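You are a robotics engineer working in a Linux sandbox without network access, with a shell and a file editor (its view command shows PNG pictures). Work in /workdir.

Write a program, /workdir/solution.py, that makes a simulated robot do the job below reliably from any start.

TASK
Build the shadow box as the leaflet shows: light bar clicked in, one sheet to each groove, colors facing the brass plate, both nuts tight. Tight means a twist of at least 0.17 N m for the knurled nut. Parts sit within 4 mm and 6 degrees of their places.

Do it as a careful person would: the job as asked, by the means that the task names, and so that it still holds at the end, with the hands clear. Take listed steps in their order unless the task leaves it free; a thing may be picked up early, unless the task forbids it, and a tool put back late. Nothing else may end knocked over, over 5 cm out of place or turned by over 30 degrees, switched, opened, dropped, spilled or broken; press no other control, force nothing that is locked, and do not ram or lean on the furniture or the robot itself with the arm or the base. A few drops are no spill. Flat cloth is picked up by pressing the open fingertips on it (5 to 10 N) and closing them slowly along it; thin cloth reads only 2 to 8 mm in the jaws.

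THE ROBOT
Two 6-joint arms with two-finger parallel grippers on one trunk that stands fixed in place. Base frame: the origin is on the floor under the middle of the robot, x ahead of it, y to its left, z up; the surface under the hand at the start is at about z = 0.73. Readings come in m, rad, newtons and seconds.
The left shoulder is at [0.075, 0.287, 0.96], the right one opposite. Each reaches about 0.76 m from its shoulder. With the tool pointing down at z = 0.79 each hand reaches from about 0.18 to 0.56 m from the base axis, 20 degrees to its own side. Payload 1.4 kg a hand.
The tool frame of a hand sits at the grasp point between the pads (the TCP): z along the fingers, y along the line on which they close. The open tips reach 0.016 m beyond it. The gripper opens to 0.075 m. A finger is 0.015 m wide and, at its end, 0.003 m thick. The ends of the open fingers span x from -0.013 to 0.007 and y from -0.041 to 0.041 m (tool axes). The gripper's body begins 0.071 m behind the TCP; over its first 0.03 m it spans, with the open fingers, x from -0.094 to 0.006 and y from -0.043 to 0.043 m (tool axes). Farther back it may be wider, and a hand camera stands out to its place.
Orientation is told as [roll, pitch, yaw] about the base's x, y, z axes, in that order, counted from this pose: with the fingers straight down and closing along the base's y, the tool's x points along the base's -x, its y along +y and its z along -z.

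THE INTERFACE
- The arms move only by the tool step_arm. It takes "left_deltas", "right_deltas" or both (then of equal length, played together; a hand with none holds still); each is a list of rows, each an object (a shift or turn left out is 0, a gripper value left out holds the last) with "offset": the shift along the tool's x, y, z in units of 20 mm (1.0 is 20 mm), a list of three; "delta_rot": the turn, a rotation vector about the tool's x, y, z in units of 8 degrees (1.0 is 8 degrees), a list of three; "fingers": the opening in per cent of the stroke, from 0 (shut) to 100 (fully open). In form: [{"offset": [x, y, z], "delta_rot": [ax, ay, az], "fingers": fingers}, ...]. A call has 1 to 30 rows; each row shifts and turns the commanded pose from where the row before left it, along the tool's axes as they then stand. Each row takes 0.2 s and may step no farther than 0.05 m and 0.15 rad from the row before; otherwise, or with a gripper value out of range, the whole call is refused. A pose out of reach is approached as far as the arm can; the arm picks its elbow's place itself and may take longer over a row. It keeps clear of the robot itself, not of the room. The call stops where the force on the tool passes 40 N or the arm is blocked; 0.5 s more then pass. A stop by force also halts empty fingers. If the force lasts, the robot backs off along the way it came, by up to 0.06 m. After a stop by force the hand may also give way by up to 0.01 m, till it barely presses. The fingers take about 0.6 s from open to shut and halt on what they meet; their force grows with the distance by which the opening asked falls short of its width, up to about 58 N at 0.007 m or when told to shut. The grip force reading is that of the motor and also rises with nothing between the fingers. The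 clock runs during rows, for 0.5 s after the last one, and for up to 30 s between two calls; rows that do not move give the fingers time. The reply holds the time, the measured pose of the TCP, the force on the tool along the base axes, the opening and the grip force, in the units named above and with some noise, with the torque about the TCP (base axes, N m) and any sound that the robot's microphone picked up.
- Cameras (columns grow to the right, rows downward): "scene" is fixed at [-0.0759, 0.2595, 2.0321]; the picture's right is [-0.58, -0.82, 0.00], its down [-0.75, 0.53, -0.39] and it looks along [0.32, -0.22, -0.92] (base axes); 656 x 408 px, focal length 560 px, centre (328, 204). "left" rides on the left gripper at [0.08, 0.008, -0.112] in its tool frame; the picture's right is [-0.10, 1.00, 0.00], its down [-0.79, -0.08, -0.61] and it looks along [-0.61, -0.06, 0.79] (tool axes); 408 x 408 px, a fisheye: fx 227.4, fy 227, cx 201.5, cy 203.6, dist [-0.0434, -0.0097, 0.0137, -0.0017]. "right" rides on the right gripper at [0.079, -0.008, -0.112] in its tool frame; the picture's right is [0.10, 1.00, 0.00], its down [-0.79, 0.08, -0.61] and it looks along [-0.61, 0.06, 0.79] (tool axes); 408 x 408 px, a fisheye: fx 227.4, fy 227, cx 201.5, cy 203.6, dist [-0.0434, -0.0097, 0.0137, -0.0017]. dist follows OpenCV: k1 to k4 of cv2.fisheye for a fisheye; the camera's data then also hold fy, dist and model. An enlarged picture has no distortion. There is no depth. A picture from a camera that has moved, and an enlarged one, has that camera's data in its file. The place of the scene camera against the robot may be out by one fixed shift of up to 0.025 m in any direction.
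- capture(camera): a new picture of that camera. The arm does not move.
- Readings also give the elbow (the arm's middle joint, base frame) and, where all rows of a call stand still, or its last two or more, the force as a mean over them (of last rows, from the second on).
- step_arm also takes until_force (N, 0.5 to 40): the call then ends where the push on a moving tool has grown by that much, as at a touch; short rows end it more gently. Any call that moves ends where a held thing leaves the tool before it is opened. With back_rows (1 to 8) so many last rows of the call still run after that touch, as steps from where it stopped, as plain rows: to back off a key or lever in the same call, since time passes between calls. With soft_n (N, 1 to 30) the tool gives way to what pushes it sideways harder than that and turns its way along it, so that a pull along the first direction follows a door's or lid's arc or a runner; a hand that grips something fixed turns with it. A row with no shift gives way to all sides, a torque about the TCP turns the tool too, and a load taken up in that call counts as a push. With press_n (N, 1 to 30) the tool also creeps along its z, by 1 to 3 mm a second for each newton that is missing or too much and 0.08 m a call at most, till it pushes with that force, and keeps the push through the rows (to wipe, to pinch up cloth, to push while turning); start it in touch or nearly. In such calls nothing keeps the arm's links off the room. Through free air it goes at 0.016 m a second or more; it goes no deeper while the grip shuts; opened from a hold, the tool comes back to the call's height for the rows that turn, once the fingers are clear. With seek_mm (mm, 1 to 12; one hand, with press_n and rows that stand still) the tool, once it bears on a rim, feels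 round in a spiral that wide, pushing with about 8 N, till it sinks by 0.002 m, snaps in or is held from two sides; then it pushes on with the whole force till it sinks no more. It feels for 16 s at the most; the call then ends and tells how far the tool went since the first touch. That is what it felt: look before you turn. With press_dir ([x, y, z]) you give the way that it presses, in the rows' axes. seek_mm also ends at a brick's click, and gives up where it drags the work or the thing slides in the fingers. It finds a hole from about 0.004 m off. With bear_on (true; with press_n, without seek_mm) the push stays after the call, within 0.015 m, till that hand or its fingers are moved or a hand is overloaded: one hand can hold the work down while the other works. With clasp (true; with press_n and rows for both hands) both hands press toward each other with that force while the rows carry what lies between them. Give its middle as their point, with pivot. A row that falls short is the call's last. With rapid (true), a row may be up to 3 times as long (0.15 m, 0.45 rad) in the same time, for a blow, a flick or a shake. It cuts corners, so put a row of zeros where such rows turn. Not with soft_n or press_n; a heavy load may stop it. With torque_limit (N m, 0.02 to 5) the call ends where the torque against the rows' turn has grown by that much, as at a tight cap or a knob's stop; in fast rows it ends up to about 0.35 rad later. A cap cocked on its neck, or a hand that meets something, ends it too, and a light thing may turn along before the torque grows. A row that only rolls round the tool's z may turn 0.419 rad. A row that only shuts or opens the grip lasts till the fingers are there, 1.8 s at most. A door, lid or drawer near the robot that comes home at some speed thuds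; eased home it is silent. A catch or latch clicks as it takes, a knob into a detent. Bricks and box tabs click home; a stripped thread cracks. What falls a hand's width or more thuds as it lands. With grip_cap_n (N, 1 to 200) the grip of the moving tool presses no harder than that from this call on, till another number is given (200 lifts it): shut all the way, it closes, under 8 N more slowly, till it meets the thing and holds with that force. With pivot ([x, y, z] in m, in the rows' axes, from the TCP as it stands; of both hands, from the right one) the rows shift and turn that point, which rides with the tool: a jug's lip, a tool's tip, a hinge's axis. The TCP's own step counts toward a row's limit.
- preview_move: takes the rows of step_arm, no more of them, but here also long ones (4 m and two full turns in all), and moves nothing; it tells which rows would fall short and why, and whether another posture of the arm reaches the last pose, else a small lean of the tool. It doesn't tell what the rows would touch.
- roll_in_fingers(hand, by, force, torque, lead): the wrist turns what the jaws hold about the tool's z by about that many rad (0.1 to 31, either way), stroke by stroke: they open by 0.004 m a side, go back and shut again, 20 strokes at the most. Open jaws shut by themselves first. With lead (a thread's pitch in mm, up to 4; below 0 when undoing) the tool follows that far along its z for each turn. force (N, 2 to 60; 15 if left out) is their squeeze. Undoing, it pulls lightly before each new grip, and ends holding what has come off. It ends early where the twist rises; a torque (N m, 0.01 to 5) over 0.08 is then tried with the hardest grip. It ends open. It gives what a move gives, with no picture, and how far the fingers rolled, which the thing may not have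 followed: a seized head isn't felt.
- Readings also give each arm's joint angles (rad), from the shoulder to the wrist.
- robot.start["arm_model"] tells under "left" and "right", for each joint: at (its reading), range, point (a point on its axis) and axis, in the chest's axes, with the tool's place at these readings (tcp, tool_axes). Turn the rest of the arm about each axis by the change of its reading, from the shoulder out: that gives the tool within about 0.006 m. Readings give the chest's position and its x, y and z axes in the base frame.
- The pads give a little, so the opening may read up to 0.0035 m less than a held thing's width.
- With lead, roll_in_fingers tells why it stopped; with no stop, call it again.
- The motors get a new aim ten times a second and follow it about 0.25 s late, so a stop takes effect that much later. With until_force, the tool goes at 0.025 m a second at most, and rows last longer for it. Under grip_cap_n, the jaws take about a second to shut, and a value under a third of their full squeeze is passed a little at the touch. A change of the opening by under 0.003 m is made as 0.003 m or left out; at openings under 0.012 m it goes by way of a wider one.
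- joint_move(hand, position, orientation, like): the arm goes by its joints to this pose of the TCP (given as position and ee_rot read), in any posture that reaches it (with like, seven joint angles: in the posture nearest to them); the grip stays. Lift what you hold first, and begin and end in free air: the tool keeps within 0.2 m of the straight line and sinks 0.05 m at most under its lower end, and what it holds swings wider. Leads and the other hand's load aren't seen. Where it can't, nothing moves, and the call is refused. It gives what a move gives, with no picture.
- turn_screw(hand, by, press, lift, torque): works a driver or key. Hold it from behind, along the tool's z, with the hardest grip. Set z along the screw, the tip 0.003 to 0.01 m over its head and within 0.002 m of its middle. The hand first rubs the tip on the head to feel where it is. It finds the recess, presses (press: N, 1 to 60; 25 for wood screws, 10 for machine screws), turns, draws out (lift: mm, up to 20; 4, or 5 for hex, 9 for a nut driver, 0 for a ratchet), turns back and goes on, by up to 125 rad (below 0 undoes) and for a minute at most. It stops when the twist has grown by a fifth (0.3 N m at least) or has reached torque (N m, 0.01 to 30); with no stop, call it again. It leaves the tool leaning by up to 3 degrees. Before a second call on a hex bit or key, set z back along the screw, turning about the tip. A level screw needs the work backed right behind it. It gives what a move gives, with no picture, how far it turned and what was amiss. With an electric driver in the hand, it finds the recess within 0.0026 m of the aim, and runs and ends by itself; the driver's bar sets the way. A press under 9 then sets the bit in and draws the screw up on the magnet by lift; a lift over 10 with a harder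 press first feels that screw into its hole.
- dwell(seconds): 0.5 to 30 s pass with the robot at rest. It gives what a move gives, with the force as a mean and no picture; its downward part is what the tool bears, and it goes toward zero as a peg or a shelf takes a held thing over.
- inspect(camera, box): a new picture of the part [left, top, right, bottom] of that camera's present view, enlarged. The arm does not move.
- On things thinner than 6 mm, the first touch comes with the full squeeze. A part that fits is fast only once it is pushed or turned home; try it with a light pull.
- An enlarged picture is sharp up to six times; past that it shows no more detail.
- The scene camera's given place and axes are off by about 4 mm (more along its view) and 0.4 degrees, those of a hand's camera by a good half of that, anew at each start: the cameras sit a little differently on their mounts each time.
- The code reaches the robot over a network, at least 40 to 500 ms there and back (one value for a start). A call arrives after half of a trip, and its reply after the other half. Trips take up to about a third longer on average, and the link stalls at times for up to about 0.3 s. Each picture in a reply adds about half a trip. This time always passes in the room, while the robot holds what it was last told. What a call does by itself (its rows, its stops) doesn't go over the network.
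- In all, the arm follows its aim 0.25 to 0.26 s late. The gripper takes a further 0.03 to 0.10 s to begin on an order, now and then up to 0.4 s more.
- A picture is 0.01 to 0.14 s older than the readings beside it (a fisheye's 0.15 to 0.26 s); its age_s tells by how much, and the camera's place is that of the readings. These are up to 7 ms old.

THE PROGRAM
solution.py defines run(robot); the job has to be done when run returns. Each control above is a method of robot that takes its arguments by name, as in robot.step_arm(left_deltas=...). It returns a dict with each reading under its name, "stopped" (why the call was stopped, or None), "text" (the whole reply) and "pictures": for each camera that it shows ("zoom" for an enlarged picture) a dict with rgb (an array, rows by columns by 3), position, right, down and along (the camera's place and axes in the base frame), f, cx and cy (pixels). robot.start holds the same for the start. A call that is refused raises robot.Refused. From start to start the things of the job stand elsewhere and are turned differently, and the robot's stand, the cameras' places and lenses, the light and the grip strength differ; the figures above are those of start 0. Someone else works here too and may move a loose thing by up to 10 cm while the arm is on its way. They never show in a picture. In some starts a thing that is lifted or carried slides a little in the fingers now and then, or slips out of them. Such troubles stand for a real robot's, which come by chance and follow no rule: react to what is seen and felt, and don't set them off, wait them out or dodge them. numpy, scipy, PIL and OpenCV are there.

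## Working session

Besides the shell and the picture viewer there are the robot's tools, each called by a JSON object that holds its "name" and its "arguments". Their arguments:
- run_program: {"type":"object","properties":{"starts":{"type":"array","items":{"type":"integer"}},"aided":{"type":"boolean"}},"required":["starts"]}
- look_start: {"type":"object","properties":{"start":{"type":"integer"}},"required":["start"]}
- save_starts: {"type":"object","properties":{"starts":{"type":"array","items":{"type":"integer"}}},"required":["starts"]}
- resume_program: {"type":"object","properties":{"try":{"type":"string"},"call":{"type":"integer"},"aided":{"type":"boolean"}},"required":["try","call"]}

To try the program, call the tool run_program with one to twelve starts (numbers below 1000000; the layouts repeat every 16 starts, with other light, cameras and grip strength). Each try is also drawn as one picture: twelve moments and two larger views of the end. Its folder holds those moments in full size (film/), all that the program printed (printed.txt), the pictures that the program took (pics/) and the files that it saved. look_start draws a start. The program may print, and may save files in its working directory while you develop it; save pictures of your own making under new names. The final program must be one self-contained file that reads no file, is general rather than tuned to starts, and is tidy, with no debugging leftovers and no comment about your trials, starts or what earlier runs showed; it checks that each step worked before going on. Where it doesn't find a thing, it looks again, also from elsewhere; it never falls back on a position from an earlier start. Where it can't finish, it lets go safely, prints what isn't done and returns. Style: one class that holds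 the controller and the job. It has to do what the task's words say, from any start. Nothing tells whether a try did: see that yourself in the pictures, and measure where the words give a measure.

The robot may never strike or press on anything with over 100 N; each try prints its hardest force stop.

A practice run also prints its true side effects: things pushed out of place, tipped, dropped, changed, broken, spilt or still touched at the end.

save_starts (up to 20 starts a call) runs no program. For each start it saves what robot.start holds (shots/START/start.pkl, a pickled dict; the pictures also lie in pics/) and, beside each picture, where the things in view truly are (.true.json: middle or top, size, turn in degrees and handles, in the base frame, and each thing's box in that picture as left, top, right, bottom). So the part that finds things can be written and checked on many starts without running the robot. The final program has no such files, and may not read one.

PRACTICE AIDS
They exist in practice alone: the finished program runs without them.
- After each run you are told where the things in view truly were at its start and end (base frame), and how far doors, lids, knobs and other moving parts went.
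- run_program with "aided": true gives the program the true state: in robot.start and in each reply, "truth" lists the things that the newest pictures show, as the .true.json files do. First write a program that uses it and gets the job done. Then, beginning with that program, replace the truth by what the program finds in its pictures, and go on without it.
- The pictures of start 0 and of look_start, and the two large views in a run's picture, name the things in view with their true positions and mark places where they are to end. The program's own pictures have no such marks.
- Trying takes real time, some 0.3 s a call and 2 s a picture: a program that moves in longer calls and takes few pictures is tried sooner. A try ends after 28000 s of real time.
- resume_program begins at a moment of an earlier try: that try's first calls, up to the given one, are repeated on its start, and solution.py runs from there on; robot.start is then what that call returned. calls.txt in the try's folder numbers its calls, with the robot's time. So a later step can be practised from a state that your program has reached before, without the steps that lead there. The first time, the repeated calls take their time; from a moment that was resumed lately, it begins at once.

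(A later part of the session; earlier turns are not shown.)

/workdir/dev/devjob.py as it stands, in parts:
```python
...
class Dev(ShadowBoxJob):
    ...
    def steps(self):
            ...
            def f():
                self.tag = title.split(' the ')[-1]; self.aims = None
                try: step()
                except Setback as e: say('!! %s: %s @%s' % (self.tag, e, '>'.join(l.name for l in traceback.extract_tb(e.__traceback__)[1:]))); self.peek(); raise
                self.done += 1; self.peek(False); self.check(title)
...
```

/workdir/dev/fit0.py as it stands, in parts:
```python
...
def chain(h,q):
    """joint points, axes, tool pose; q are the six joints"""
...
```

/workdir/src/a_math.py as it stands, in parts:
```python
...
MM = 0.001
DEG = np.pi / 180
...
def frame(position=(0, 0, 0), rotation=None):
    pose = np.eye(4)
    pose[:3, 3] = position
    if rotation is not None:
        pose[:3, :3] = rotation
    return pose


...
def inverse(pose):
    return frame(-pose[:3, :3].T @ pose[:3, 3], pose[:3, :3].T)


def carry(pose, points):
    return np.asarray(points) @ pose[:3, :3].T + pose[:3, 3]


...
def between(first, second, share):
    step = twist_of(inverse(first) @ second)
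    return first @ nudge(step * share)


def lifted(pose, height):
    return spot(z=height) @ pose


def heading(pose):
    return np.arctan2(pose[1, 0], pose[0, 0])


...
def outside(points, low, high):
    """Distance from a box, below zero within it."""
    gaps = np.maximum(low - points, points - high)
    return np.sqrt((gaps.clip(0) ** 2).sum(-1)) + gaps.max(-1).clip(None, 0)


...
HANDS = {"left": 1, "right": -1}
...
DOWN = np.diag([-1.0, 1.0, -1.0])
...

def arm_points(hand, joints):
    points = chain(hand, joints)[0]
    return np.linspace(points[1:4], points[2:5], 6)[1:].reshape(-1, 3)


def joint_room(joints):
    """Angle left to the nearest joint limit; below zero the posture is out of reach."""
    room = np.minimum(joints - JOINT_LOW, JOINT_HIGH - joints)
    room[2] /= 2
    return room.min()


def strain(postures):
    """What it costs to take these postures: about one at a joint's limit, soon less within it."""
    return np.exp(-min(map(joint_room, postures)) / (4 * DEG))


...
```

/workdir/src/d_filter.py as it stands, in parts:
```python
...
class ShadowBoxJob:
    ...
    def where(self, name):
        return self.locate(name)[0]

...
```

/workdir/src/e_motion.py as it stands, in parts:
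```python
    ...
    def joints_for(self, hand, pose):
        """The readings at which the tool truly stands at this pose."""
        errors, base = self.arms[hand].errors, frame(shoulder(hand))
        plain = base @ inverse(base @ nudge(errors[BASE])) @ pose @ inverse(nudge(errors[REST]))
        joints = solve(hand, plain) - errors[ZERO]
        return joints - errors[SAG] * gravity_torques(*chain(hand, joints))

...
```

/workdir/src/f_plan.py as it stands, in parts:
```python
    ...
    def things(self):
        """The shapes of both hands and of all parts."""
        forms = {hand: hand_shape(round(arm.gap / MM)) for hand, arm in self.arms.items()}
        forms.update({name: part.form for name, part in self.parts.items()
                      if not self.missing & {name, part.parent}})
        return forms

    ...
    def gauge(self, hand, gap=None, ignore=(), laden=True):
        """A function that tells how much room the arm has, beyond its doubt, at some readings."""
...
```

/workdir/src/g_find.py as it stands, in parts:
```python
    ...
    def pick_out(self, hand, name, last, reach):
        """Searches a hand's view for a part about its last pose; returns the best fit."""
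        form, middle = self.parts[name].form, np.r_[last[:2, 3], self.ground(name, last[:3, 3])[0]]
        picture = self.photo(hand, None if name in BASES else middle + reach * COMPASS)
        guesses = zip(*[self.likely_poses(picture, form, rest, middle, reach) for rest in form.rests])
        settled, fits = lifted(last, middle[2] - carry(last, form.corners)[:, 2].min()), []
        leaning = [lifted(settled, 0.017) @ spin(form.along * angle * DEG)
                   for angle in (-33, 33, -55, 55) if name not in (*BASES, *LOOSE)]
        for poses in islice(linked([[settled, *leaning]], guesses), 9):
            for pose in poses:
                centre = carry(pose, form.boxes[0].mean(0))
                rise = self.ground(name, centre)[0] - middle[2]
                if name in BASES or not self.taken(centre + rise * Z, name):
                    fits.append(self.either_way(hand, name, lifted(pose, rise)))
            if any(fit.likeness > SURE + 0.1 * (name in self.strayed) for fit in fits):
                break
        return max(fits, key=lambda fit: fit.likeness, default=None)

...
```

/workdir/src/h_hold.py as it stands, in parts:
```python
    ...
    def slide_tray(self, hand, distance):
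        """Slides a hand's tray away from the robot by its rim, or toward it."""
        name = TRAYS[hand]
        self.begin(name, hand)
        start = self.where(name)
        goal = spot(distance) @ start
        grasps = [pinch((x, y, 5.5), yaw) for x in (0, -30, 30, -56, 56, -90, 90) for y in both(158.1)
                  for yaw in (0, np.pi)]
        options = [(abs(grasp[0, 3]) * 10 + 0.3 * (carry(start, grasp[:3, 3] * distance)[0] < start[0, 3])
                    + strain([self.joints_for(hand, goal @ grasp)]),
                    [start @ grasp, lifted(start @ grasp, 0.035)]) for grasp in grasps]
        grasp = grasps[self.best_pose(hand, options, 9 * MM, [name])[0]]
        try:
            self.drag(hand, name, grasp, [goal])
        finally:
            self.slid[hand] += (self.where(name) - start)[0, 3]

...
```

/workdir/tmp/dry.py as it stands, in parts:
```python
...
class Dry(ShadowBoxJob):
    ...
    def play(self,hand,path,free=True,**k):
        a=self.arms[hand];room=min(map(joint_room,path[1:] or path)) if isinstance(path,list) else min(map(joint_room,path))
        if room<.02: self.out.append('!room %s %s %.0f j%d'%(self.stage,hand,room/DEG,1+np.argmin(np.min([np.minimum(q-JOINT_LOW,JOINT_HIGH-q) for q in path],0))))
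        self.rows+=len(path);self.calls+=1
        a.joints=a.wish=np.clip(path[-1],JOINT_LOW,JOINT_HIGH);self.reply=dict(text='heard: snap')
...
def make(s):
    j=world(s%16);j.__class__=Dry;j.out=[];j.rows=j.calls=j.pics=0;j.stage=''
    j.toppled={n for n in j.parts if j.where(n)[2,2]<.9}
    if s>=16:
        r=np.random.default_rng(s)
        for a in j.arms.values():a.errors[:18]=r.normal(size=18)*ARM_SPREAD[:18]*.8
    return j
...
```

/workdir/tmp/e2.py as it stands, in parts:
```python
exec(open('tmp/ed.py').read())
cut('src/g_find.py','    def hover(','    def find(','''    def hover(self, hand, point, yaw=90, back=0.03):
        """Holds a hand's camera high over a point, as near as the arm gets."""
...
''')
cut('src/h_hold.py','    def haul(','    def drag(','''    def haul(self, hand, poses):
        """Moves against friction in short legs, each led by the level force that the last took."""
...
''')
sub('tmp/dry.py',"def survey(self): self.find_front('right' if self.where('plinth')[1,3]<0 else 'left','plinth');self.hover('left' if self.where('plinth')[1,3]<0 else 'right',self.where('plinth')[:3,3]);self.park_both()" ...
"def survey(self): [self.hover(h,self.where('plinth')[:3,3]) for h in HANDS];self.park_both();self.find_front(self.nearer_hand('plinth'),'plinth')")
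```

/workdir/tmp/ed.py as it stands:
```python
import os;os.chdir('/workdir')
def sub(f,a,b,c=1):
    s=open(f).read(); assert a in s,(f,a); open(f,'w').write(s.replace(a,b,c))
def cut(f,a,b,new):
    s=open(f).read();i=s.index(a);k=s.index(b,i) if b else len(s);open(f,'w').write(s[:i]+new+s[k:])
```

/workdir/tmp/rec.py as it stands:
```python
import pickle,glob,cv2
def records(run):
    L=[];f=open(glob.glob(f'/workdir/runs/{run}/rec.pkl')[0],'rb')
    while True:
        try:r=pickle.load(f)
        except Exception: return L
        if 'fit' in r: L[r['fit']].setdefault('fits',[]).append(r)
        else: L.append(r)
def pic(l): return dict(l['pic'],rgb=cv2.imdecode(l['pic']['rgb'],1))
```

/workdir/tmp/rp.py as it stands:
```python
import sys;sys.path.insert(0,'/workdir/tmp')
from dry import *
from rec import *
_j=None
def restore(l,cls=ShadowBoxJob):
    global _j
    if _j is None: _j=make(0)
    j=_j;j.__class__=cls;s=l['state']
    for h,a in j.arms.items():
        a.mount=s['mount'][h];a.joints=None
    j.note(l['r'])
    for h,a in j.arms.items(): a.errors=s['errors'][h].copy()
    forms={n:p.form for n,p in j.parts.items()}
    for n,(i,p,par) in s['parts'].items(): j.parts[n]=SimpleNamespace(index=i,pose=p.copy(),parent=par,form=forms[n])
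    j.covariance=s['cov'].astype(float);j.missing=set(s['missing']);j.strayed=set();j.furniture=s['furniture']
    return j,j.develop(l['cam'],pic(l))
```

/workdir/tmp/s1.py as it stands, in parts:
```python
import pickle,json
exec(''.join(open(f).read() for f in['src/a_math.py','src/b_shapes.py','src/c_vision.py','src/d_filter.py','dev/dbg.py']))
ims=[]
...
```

```bash
cd /workdir && grep -B22 "#330 step" runs/053_start58/log.txt | grep -v truth | cut -c1-150; ls runs/053_start58/ck* | tr '\n' ' '; grep -h "leant\|struck\|bump" runs/04*/log.txt runs/05*/log.txt | sort | uniq -c; cat > tmp/t1.py <<'EOF'
from rp import *
L=records('053_start58')
for i in (124,125):
    l=L[i];j,p=restore(l);h='left';q=j.arms[h].joints
    print(l['call'],np.round(j.where(h)[:3,3]/MM),np.round(heading(j.where(h)@frame(rotation=DOWN))/DEG),np.round(q,2),np.round(chain(h,q)[0]/MM),j.gauge(h,ignore=['paper tray'])(q))
q=j.joints_for(h,frame((.257,.179,.753),j.where(h)[:3,:3]));print(np.round(q,2),np.round(chain(h,q)[0]/MM),j.gauge(h,ignore=['paper tray'])(q))
for n in j.things(): print(n,np.round(j.where(n)[:3,3]/MM))
EOF
python3 tmp/t1.py
```

```text
== set in the left side: checkpoint 319 t=493 cpu=31
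 grip left 9.3 -> 9.1 (0 N)
 move#322 left rows 34 at [292 180 787] lag [ 1.  -0.9  1.  -0.  -0.2 -0. ] F [-0.2  0.4  1.3] Tz 0.00 gap 9.1
 see[123] left q0.60/0.55 n683 s1.5 paper tray [-0.2 -1.   1.1] [ 0.37 -0.08  0.09] 
 move#324 left rows 7 at [288 181 773] lag [-0.7 -0.5 -0.  -0.1 -0.1 -0.2] F [0.  0.4 0.3] Tz -0.02 gap 9.1
 see[124] left q0.73/0.74 n447 s1.0 paper tray [ 1.6 -0.5 -0. ] [ 0.08 -0.09 -0.17] 
 move#326 left rows 8 at [288 181 752] lag [-0.3 -0.5  1.3 -0.  -0.1 -0. ] F [0.  0.3 3.4] Tz -0.05 gap 9.1
 grip left 0.0 -> 3.8 (50 N)
 move#328 left rows 3 at [277 181 753] lag [ 5.2 -0.1 -0.2 -0.1 -1.  -0.9] F [ 3.5 -0.5 -0.8] Tz -0.02 gap 3.8
 move#329 left rows 3 at [259 179 753] lag [12.2 -3.1  1.  -0.7 -2.1 -1.2] F [ 4.1  0.4 -1.6] Tz -0.18 gap 3.8
   #330 step_arm: the left forearm leant on something, up to 5 N
runs/053_start58/ck_120.pkl runs/053_start58/ck_191.pkl runs/053_start58/ck_231.pkl runs/053_start58/ck_279.pkl runs/053_start58/ck_319.pkl runs/053_start58/ck_347.pkl runs/053_start58/ck_377.pkl runs/053_start58/ck_408.pkl runs/053_start58/ck_438.pkl runs/053_start58/ck_468.pkl runs/053_start58/ck_498.pkl runs/053_start58/ck_528.pkl runs/053_start58/ck_559.pkl runs/053_start58/ck_589.pkl runs/053_start58/ck_609.pkl runs/053_start58/ck_686.pkl runs/053_start58/ck_723.pkl runs/053_start58/ck_971.pkl runs/053_start58/ck_988.pkl       1    #140 step_arm: the left forearm leant on something, up to 9 N
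      1    #330 step_arm: the left forearm leant on something, up to 5 N
325 [288. 181. 773.] -90.0 [ 0.6   0.36  2.31  0.41  1.54 -0.94] [[  60.  300.  960.]
 [  77.  289.  960.]
 [ 154.  236. 1207.]
 [ 289.  144. 1014.]
 [ 293.  141.  941.]
 [ 293.  141.  941.]] 0.006034300419949477
334 [259. 181. 786.] -91.0 [ 0.67  0.24  2.42  0.41  1.55 -0.88] [[  60.  300.  960.]
 [  76.  288.  960.]
 [ 125.  249. 1216.]
 [ 256.  145. 1028.]
 [ 260.  141.  954.]
 [ 260.  141.  954.]] 0.005313801778614255
[ 0.68  0.36  2.45  0.26  1.55 -0.87] [[  60.  300.  960.]
 [  76.  287.  960.]
 [ 148.  228. 1207.]
 [ 254.  142.  995.]
 [ 258.  139.  921.]
 [ 258.  139.  921.]] 0.004915999865635182
left [259. 181. 786.]
right [ 212. -440. 1018.]
plinth [319. -34. 730.]
paper tray [416. 235. 730.]
moon [292. 274. 735.]
fir [354. 273. 735.]
squirrel [416. 273. 735.]
cat [478. 272. 735.]
rabbit [540. 272. 735.]
wood tray [ 415. -356.  730.]
back board [ 493. -356.  735.]
front pane [ 543. -356.  735.]
left side [319.  44. 738.]
right side [ 318. -113.  738.]
lid [ 332. -358.  735.]
light bar [354. -35. 752.]
right nut [ 439. -459.  735.]
left nut [ 515. -246.  735.]
```

```bash
cd /workdir && grep -B8 -A3 "#140 step_arm: the left forearm" runs/04*/log.txt runs/05*/log.txt | grep -v truth | cut -c1-170; cat runs/053_start58/calls.txt | sed -n 328,331p; ls runs/053_start58/film; python3 tmp/w.py 2 1.5 053_58=124,125
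```

```text
runs/046_start25/log.txt- grip right 0.0 -> 17.8 (56 N)
runs/046_start25/log.txt- move#134 right rows 1 at [ 324 -236  756] lag [ 0.1 -0.2  0.1 -0.   0.   0.1] F [-1.   0.  -0.1] Tz -0.02 gap 17.8
runs/046_start25/log.txt- move#135 right rows 13 at [ 323 -237  854] lag [-1.  -0.3 -2.2 -0.1  0.1 -0.1] F [-0.1  0.8 -1.6] Tz -0.04 gap 17.8
runs/046_start25/log.txt- move#137 right rows 35 at [ 363  -33 1003] lag [-0.6 -0.3  0.4 -0.  -0.   0.3] F [-2.4  0.6 -0.2] Tz 0.02 gap 17.8
runs/046_start25/log.txt- grip left 16.0 -> 15.8 (0 N)
runs/046_start25/log.txt:   #140 step_arm: the left forearm leant on something, up to 9 N
runs/046_start25/log.txt- move#140 left rows 39 at [ 276   -9 1056] lag [ 0.6 -0.9  1.2 -0.2  0.1 -0. ] F [ 0.6 -0.2  1.7] Tz 0.04 gap 15.8
runs/046_start25/log.txt- see[72] left q0.79 n267 s2.3 light bar [-0.9 -2.9  2.6] [ 1.1   0.43 -0.59] 
runs/046_start25/log.txt- move#142 left rows 7 at [ 295    0 1052] lag [-1.4  1.4  1.8 -0.5 -0.1 -0.1] F [-0.6 -2.8  0.4] Tz 0.03 gap 15.8
328 517.8 s step_arm
329 519.4 s step_arm
330 520.9 s step_arm
331 522.0 s step_arm
00_0s.png
01_77s.png
02_131s.png
03_245s.png
04_460s.png
05_662s.png
06_775s.png
07_950s.png
08_1230s.png
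09_1526s.png
10_1695s.png
11_1812s.png
```

View /workdir/tmp/m.png

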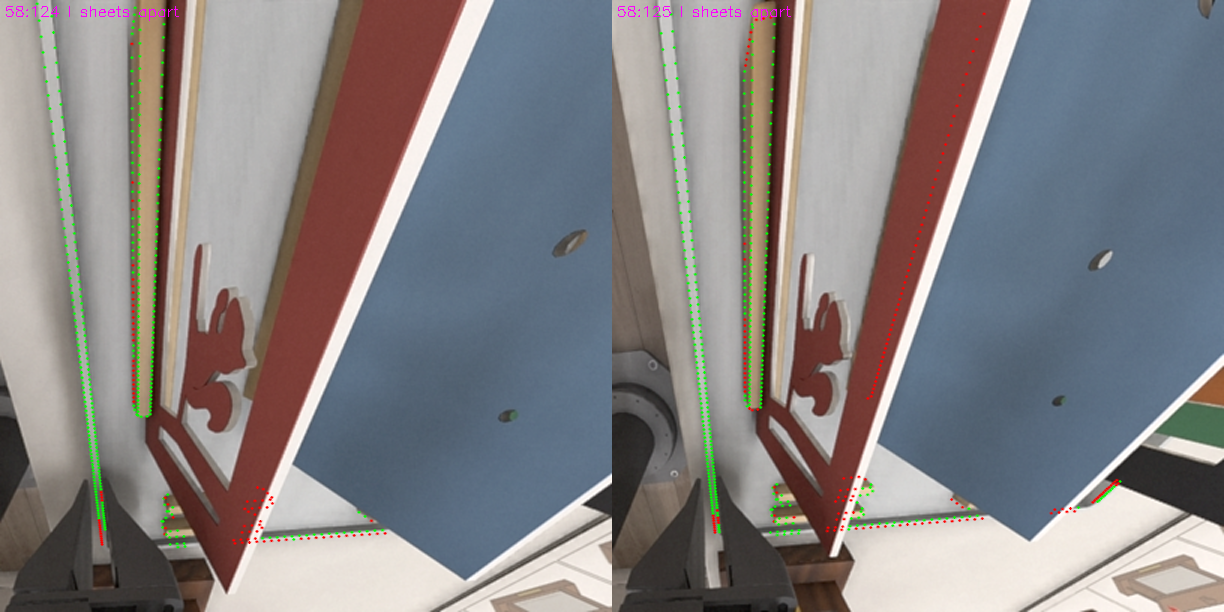

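```bash
cd /workdir && cat > tmp/t1.py <<'EOF'
from rp import *
L=records('053_start58')
for i in range(118,136):
    l=L[i];print(i,l['call'],l['tag'],[(t['name'][:10],t['centre'],t.get('yaw')) for t in l['truth'] if 'plinth' in t['name'] or 'side' in t['name']])
import cv2
ims=[cv2.imread('/workdir/runs/053_start58/film/'+n) for n in ('04_460s.png','05_662s.png','06_775s.png','08_1230s.png')]
cv2.imwrite('/workdir/tmp/m.png',np.vstack([np.hstack(ims[:2]),np.hstack(ims[2:])]))
EOF
python3 tmp/t1.py | cut -c1-200; ls runs/053_start58/pics | sed -n '1,6p'; ls runs/053_start58/pics | grep scene | tr '\n' ' '
```

```text
118 305 left side [('shadow box', [0.332, -0.03, 0.813], -90.0), ('grooved si', [0.333, 0.05, 0.829], -90.0), ('grooved si', [0.332, -0.108, 0.805], 90.0)]
119 306 left side [('shadow box', [0.332, -0.03, 0.813], -90.0), ('grooved si', [0.333, 0.05, 0.829], -90.0), ('grooved si', [0.332, -0.108, 0.805], 90.0)]
120 312 left side [('shadow box', [0.332, -0.03, 0.813], -90.0), ('grooved si', [0.332, 0.048, 0.805], -90.0), ('grooved si', [0.332, -0.108, 0.805], 90.0)]
121 313 left side [('shadow box', [0.332, -0.03, 0.813], -90.0), ('grooved si', [0.332, 0.048, 0.805], -90.0), ('grooved si', [0.332, -0.108, 0.805], 90.0)]
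122 317 left side [('shadow box', [0.332, -0.03, 0.813], -90.0), ('grooved si', [0.332, 0.048, 0.805], -90.0), ('grooved si', [0.332, -0.108, 0.805], 90.0)]
123 323 sheets apart [('shadow box', [0.332, -0.03, 0.813], -90.0), ('grooved si', [0.332, 0.048, 0.805], -90.0), ('grooved si', [0.332, -0.108, 0.805], 90.0)]
124 325 sheets apart [('shadow box', [0.332, -0.03, 0.813], -90.0), ('grooved si', [0.332, 0.048, 0.805], -90.0), ('grooved si', [0.332, -0.108, 0.805], 90.0)]
125 334 sheets apart [('shadow box', [0.332, -0.03, 0.813], -90.0), ('grooved si', [0.331, 0.048, 0.805], -90.0), ('grooved si', [0.331, -0.108, 0.805], 90.0)]
126 337 sheets apart [('shadow box', [0.332, -0.03, 0.813], -90.0), ('grooved si', [0.331, 0.048, 0.805], -90.0), ('grooved si', [0.331, -0.108, 0.805], 90.0)]
127 338 sheets apart [('shadow box', [0.332, -0.03, 0.813], -90.0), ('grooved si', [0.331, 0.048, 0.805], -90.0), ('grooved si', [0.331, -0.108, 0.805], 90.0)]
128 339 sheets apart [('shadow box', [0.332, -0.03, 0.813], -90.0), ('grooved si', [0.331, 0.048, 0.805], -90.0), ('grooved si', [0.331, -0.108, 0.805], 90.0)]
129 340 sheets apart [('shadow box', [0.332, -0.03, 0.813], -90.0), ('grooved si', [0.331, 0.048, 0.805], -90.0), ('grooved si', [0.331, -0.108, 0.805], 90.0)]
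130 341 sheets apart [('shadow box', [0.332, -0.03, 0.813], -90.0), ('grooved si', [0.331, 0.048, 0.805], -90.0), ('grooved si', [0.331, -0.108, 0.805], 90.0)]
131 345 sheets apart [('shadow box', [0.332, -0.03, 0.813], -90.0), ('grooved si', [0.331, 0.048, 0.805], -90.0), ('grooved si', [0.331, -0.108, 0.805], 90.0)]
132 346 sheets apart [('shadow box', [0.332, -0.03, 0.813], -90.0), ('grooved si', [0.331, 0.048, 0.805], -90.0), ('grooved si', [0.331, -0.108, 0.805], 90.0)]
133 350 back board [('shadow box', [0.332, -0.03, 0.813], -90.0), ('grooved si', [0.331, 0.048, 0.805], -90.0), ('grooved si', [0.331, -0.108, 0.805], 90.0)]
134 352 back board [('shadow box', [0.332, -0.03, 0.813], -90.0), ('grooved si', [0.331, 0.048, 0.805], -90.0), ('grooved si', [0.331, -0.108, 0.805], 90.0)]
135 360 back board [('shadow box', [0.332, -0.03, 0.813], -90.0), ('grooved si', [0.331, 0.048, 0.805], -90.0), ('grooved si', [0.331, -0.108, 0.805], 90.0)]
000_left.json
000_left.png
000_right.json
000_right.png
000_scene.json
000_scene.png
000_scene.json 000_scene.png 1029_scene.json 1029_scene.png 1046_scene.json 1046_scene.png 140_scene.json 140_scene.png 221_scene.json 221_scene.png 265_scene.json 265_scene.png 317_scene.json 317_scene.png 360_scene.json 360_scene.png 389_scene.json 389_scene.png 420_scene.json 420_scene.png 452_scene.json 452_scene.png 483_scene.json 483_scene.png 514_scene.json 514_scene.png 545_scene.json 545_scene.png 576_scene.json 576_scene.png 608_scene.json 608_scene.png 639_scene.json 639_scene.png 659_scene.json 659_scene.png 738_scene.json 738_scene.png 776_scene.json 776_scene.png 
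```

View /workdir/tmp/m.png

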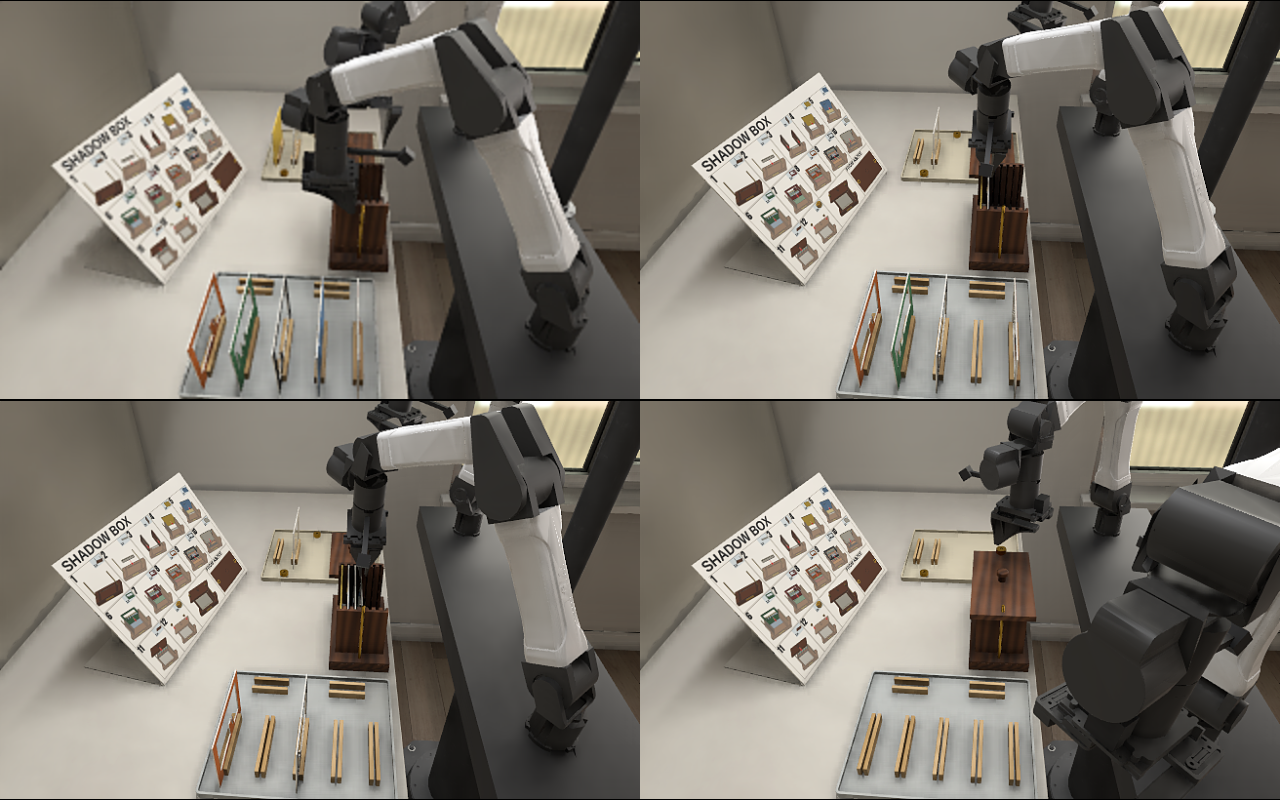

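```bash
cd /workdir && cat > tmp/e1.py <<'EOF'
exec(open('/workdir/tmp/ed.py').read())
cut('src/a_math.py','def arm_points','def joint_room','''def arm_points(hand, joints):
    """Points in the motor that stands out ahead of the wrist, and along the links to the wrist."""
    points, axes, _ = chain(hand, joints)
    motor = 0.1 * points[3] + 0.9 * points[4] + 0.06 * HANDS[hand] * axes[4]
    return np.vstack([motor, *np.linspace(points[1:4], points[2:5], 6)[1:]])


''')
cut('src/h_hold.py','''        options = [(abs(grasp[0, 3]) * 10''','''        grasp = grasps[self.best_pose''','''        poses = [lifted(start, 0.035), start, between(start, goal, 0.5), goal]
        options = [(abs(grasp[0, 3]) * 10 + 0.3 * ((start @ grasp - start)[0, 3] * distance < 0),
                    [pose @ grasp for pose in poses]) for grasp in grasps]
''')
sub('src/g_find.py','guesses), 9):','guesses), 11):')
sub('tmp/dry.py','''        self.rows+=len(path)''','''        if self.stage in('plinth','sheets apart','trays back','light bar') and not k.get('x'):
            w=min(np.min([outside(carry(inverse(self.where(n)),arm_points(hand,q)[0]),f.boxes[:,0],f.boxes[:,1]).min() for n,f in self.things().items() if n not in HANDS]) for q in (path[-1],path[len(path)//2]))
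            if w<.045:self.out.append('!motor %s %.0f'%(self.stage,w/MM))
        self.rows+=len(path)''')
EOF
python3 tmp/e1.py; sed -n '/def slide_tray/,/def fetch_tray/p' src/h_hold.py; (python3 tmp/dry.py 0 1 2 3 4 5 6 7 > tmp/d1.txt &  python3 tmp/dry.py 10 9 8 11 12 13 14 15 > tmp/d2.txt; wait); cat tmp/d1.txt tmp/d2.txt | cut -c1-250
```

```text
    def slide_tray(self, hand, distance):
        """Slides a hand's tray away from the robot by its rim, or toward it."""
        name = TRAYS[hand]
        self.begin(name, hand)
        start = self.where(name)
        goal = spot(distance) @ start
        grasps = [pinch((x, y, 5.5), yaw) for x in (0, -30, 30, -56, 56, -90, 90) for y in both(158.1)
                  for yaw in (0, np.pi)]
        poses = [lifted(start, 0.035), start, between(start, goal, 0.5), goal]
        options = [(abs(grasp[0, 3]) * 10 + 0.3 * ((start @ grasp - start)[0, 3] * distance < 0),
                    [pose @ grasp for pose in poses]) for grasp in grasps]
        grasp = grasps[self.best_pose(hand, options, 9 * MM, [name])[0]]
        try:
            self.drag(hand, name, grasp, [goal])
        finally:
            self.slid[hand] += (self.where(name) - start)[0, 3]

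    def fetch_tray(self, hand, nearest):
0: rows 2917 39s | ligh none | !tight paper tray -5.3
1: rows 2859 37s | ligh none
2: rows 2854 41s | !tight light bar 0.5
3: rows 2911 44s
4: rows 3161 45s | !tight light bar 0.4
5: rows 2702 39s | !tight light bar 0.4 | ligh none | squi none | cat none | rabb none
6: rows 2796 38s | ligh none
7: rows 2894 41s | ligh none | cat none | rabb none | !tight right nut 0.3
10: rows 3258 45s
9: rows 3235 55s | !tight light bar 0.3 | !tight light bar -12.0 | !tight paper tray -5.3
8: rows 2993 42s
11: rows 3241 42s
12: rows 3185 42s
13: rows 2718 42s | ligh none | squi none | cat none | rabb none
14: rows 2725 38s | ligh none | fron none
15: rows 2772 40s | ligh none
```

```bash
cd /workdir && cat > tmp/t1.py <<'EOF'
import sys;sys.path.insert(0,'tmp')
import dry
from dry import *
dry.V=True
class D(Dry):
    def best_pose(self,hand,options,gap=None,ignore=(),spare=0.0):
        r=super().best_pose(hand,options,gap,ignore,spare)
        if self.stage in('light bar','sheets apart') and not spare:
            cl=self.gauge(hand,gap,ignore,laden=False)
            for n in sorted(range(len(options)),key=lambda n:options[n][0]+sum(np.exp(-cl(self.joints_for(hand,p))/.002) for p in options[n][1])+strain([self.joints_for(hand,p) for p in options[n][1]]))[:5]:
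                c,ps=options[n];qs=[self.joints_for(hand,p) for p in ps]
                print(' ',hand,ignore,n,'*'*(n==r[0]),'%.2f'%c,np.round(ps[-1][:3,3]/MM),round(heading(ps[-1]@frame(rotation=DOWN))/DEG),'tilt',round(np.arccos(-ps[-1][2,2])/DEG),'cl',[round(cl(q)/MM,1) for q in qs],'strain %.2f'%strain(qs))
        return r
for s in (0,1):
    j=make(s);j.__class__=D
    for title,f in j.steps()[:6]:
        j.stage=title.split(' the ')[-1];f()
    print(s,j.out)
EOF
python3 tmp/t1.py
```

```text
Traceback (most recent call last):
  File "/workdir/tmp/t1.py", line 17, in <module>
    j.stage=title.split(' the ')[-1];f()
                                     ~^^
  File "<string>", line 1758, in fit_bar
  File "<string>", line 1455, in take
  File "/workdir/tmp/t1.py", line 12, in best_pose
    print(' ',hand,ignore,n,'*'*(n==r[0]),'%.2f'%c,np.round(ps[-1][:3,3]/MM),round(heading(ps[-1]@frame(rotation=DOWN))/DEG),'tilt',round(np.arccos(-ps[-1][2,2])/DEG),'cl',[round(cl(q)/MM,1) for q in qs],'strain %.2f'%strain(qs))
                            ~~~^^~~~~~~~~
TypeError: can't multiply sequence by non-int of type 'numpy.bool'
```

```bash
cd /workdir && wc -l src/*.py && cat tmp/t1.py && cat src/f_plan.py
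```

```text
   215 src/a_math.py
   180 src/b_shapes.py
   154 src/c_vision.py
   351 src/d_filter.py
   124 src/e_motion.py
   144 src/f_plan.py
   213 src/g_find.py
   239 src/h_hold.py
   122 src/i_seat.py
   202 src/j_steps.py
    76 src/k_main.py
  2020 total
import sys;sys.path.insert(0,'tmp')
import dry
from dry import *
dry.V=True
class D(Dry):
    def best_pose(self,hand,options,gap=None,ignore=(),spare=0.0):
        r=super().best_pose(hand,options,gap,ignore,spare)
        if self.stage in('light bar','sheets apart') and not spare:
            cl=self.gauge(hand,gap,ignore,laden=False)
            for n in sorted(range(len(options)),key=lambda n:options[n][0]+sum(np.exp(-cl(self.joints_for(hand,p))/.002) for p in options[n][1])+strain([self.joints_for(hand,p) for p in options[n][1]]))[:5]:
                c,ps=options[n];qs=[self.joints_for(hand,p) for p in ps]
                print(' ',hand,ignore,n,'*'*(n==r[0]),'%.2f'%c,np.round(ps[-1][:3,3]/MM),round(heading(ps[-1]@frame(rotation=DOWN))/DEG),'tilt',round(np.arccos(-ps[-1][2,2])/DEG),'cl',[round(cl(q)/MM,1) for q in qs],'strain %.2f'%strain(qs))
        return r
for s in (0,1):
    j=make(s);j.__class__=D
    for title,f in j.steps()[:6]:
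        j.stage=title.split(' the ')[-1];f()
    print(s,j.out)

    # ------------------------------------------------------------ keeping clear

    def things(self):
        """The shapes of both hands and of all parts."""
        forms = {hand: hand_shape(round(arm.gap / MM)) for hand, arm in self.arms.items()}
        forms.update({name: part.form for name, part in self.parts.items()
                      if not self.missing & {name, part.parent}})
        return forms

    def load(self, bearer):
        """The parts that a hand or a part is known to bear."""
        return [name for name, part in self.parts.items()
                if part.parent == bearer and name not in self.missing]

    def gauge(self, hand, gap=None, ignore=(), laden=True):
        """A function that tells how much room the arm has, beyond its doubt, at some readings."""
        other, load = OTHER[hand], self.load(hand)
        links = arm_points(other, self.arms[other].joints)
        unseen = [[(0, -2, 0), (2, 2, TABLE + 0.18)]] * bool(self.missing & set(BASES))
        fixed = np.array([*self.furniture.values(), *unseen, *zip(links - 0.05, links + 0.05)])
        world = [(np.eye(4), fixed)]
        for name, form in self.things().items():
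            if name not in (hand, *load, *ignore):
                world.append((inverse(self.where(name)), form.boxes + np.c_[both(0.02 * (name == other))].T))
        body = [hand_shape(round((self.arms[hand].gap if gap is None else gap) / MM)).skin]
        body += [carry(self.parts[name].pose, self.parts[name].form.skin) for name in load if laden]
        body = np.vstack(body)
        margins = np.r_[0.5 * MM + 0.04 * np.linalg.norm(body - TIP, axis=1), np.full(len(links), 0.045)]

        def clearance(joints):
            points = np.vstack([carry(self.true_tool(hand, joints)[0], body), arm_points(hand, joints)])
            upper_arm = np.linspace(shoulder(hand) - 0.04 * Z, chain(hand, joints)[0][2], 6)
            least = min(0.03, cdist(points[:len(body):5], upper_arm).min() - 0.06)
            for back, boxes in world:
                own = carry(back, points)
                near = outside(own, boxes[:, 0].min(0), boxes[:, 1].max(0)) < margins + least
                if near.any():
                    gaps = outside(own[near, None], boxes[:, 0], boxes[:, 1]).min(1)
                    least = min(least, (gaps - margins[near]).min())
            return least
        return clearance

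    def best_pose(self, hand, options, gap=None, ignore=(), spare=0.0):
        """Of options (cost, poses to be reached), the number of the one with the most room."""
        clearance = self.gauge(hand, gap, ignore, laden=False)
        postures = [[self.joints_for(hand, pose) for pose in poses] for _, poses in options]
        costs = [cost + strain(joints) for (cost, _), joints in zip(options, postures)]
        best, least = None, np.inf
        for number in np.argsort(costs):
            cost = costs[number]
            for joints in postures[number]:
                if cost < least:
                    cost += np.exp((spare - clearance(joints)) / (2 * MM))
            if cost < least:
                best, least = number, cost
        return best, least

    def route(self, hand, goal):
        """Postures that lead to the goal through free air, from a lazily checked road map."""
        start, clearance = self.arms[hand].joints, self.gauge(hand)
        ends = [(chain(hand, joints)[2], clearance(joints)) for joints in (start, goal)]

        def free(joints):
            tool = chain(hand, joints)[2]
            needs = [room + 0.15 * np.linalg.norm(tool[:3, 3] - pose[:3, 3]) for pose, room in ends]
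            return clearance(joints) > min(12 * MM, *needs) - 1.5 * MM

        nodes, checked = [start, goal], {}
        for count in (0, 20, 60, 200):
            for share in self.rng.uniform(-0.4, 1.4, count).clip(0, 1):
                pose = chain(hand, start + share * (goal - start))[2]
                pose[:3, 3] += Z * self.rng.uniform(0, 0.16) + self.rng.normal(size=3) * self.rng.uniform(0, 0.08)
                joints = solve(hand, pose).clip(JOINT_LOW + 0.05, JOINT_HIGH - 0.05)
                if free(joints):
                    nodes.append(joints)
            lengths = np.linalg.norm(np.array(nodes)[:, None] - nodes, axis=2) + 0.05
            for _ in range(3 * count + 1):
                for (a, b), passable in checked.items():
                    lengths[a, b] *= passable
                before = dijkstra(lengths, indices=1, return_predecessors=True)[1]
                if before[0] < 0:
                    break
                way = [0]
                while way[-1] != 1:
                    way.append(before[way[-1]])
                for a, b in zip(way, way[1:]):
                    if (a, b) not in checked:
                        steps = np.linspace(nodes[a], nodes[b], int(lengths[a, b] / 0.035) + 2)
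                        checked[a, b] = checked[b, a] = all(map(free, self.rng.permutation(steps)))
                    if not checked[a, b]:
                        break
                else:
                    return [nodes[k] for k in way[1:]]
        raise Setback(f"the {hand} arm finds no free way")

    def come_clear(self, hand):
        """Draws a hand that is in among things straight up, as far as it needs and reaches."""
        clearance, start = self.gauge(hand), self.where(hand)
        for height in np.arange(0, 0.16, 0.01):
            joints = self.posture(hand, lifted(start, height))
            if clearance(joints) > 0 or joint_room(joints) < 0.03:
                break
        if height > 0:
            self.glide(hand, lifted(start, height))

    def travel(self, hand, pose):
        goal = self.posture(hand, pose).clip(JOINT_LOW + 0.02, JOINT_HIGH - 0.02)
        if self.gauge(hand)(goal) < -0.02:
            raise Setback(f"something is in the {hand} arm's way")
        if abs(goal - self.arms[hand].joints).max() > 0.03:
            self.come_clear(hand)
            self.swing(hand, *self.route(hand, goal))

    def park(self, hand):
        side = HANDS[hand]
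        self.travel(hand, frame((0.21, 0.44 * side, 1.02), pointing(40 * DEG * side, 10 * DEG)))

    def stand_back(self, hand):
        with suppress(Setback):
            self.park(hand)

    def park_both(self):
        for hand in HANDS:
            self.park(hand)

    def watch(self, hand, points, yaws):
        """Sets a free hand's camera to see some points, facing one of these ways if it can."""
        arm, options = self.arms[hand], []
        self.grip(hand, 0.075)
        for (rank, yaw), tilt, distance in product(enumerate(yaws), (0, 15, 30, 45), (0.23, 0.29, 0.36)):
            target = arm.mount[:3, 3] + distance * turn(-Y * 22 * DEG) @ Z
            pose = frame(points.mean(0), pointing(yaw * DEG, tilt * DEG)) @ frame(-target)
            if self.reaches(hand, pose, 0):
                eye = carry(pose, arm.mount[:3, 3])
                hidden = np.mean(behind_trunk(points, eye) | ~self.in_sight(points, eye, hand))
                options.append((5 * hidden + 0.1 * rank + 4 * distance - tilt / 100, [pose]))
        for _ in range(min(4, len(options))):
            number, cost = self.best_pose(hand, options, spare=0.015)
            with suppress(Setback):
                if cost < 8:
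                    self.travel(hand, options.pop(number)[1][0])
                    return True
        return False
```

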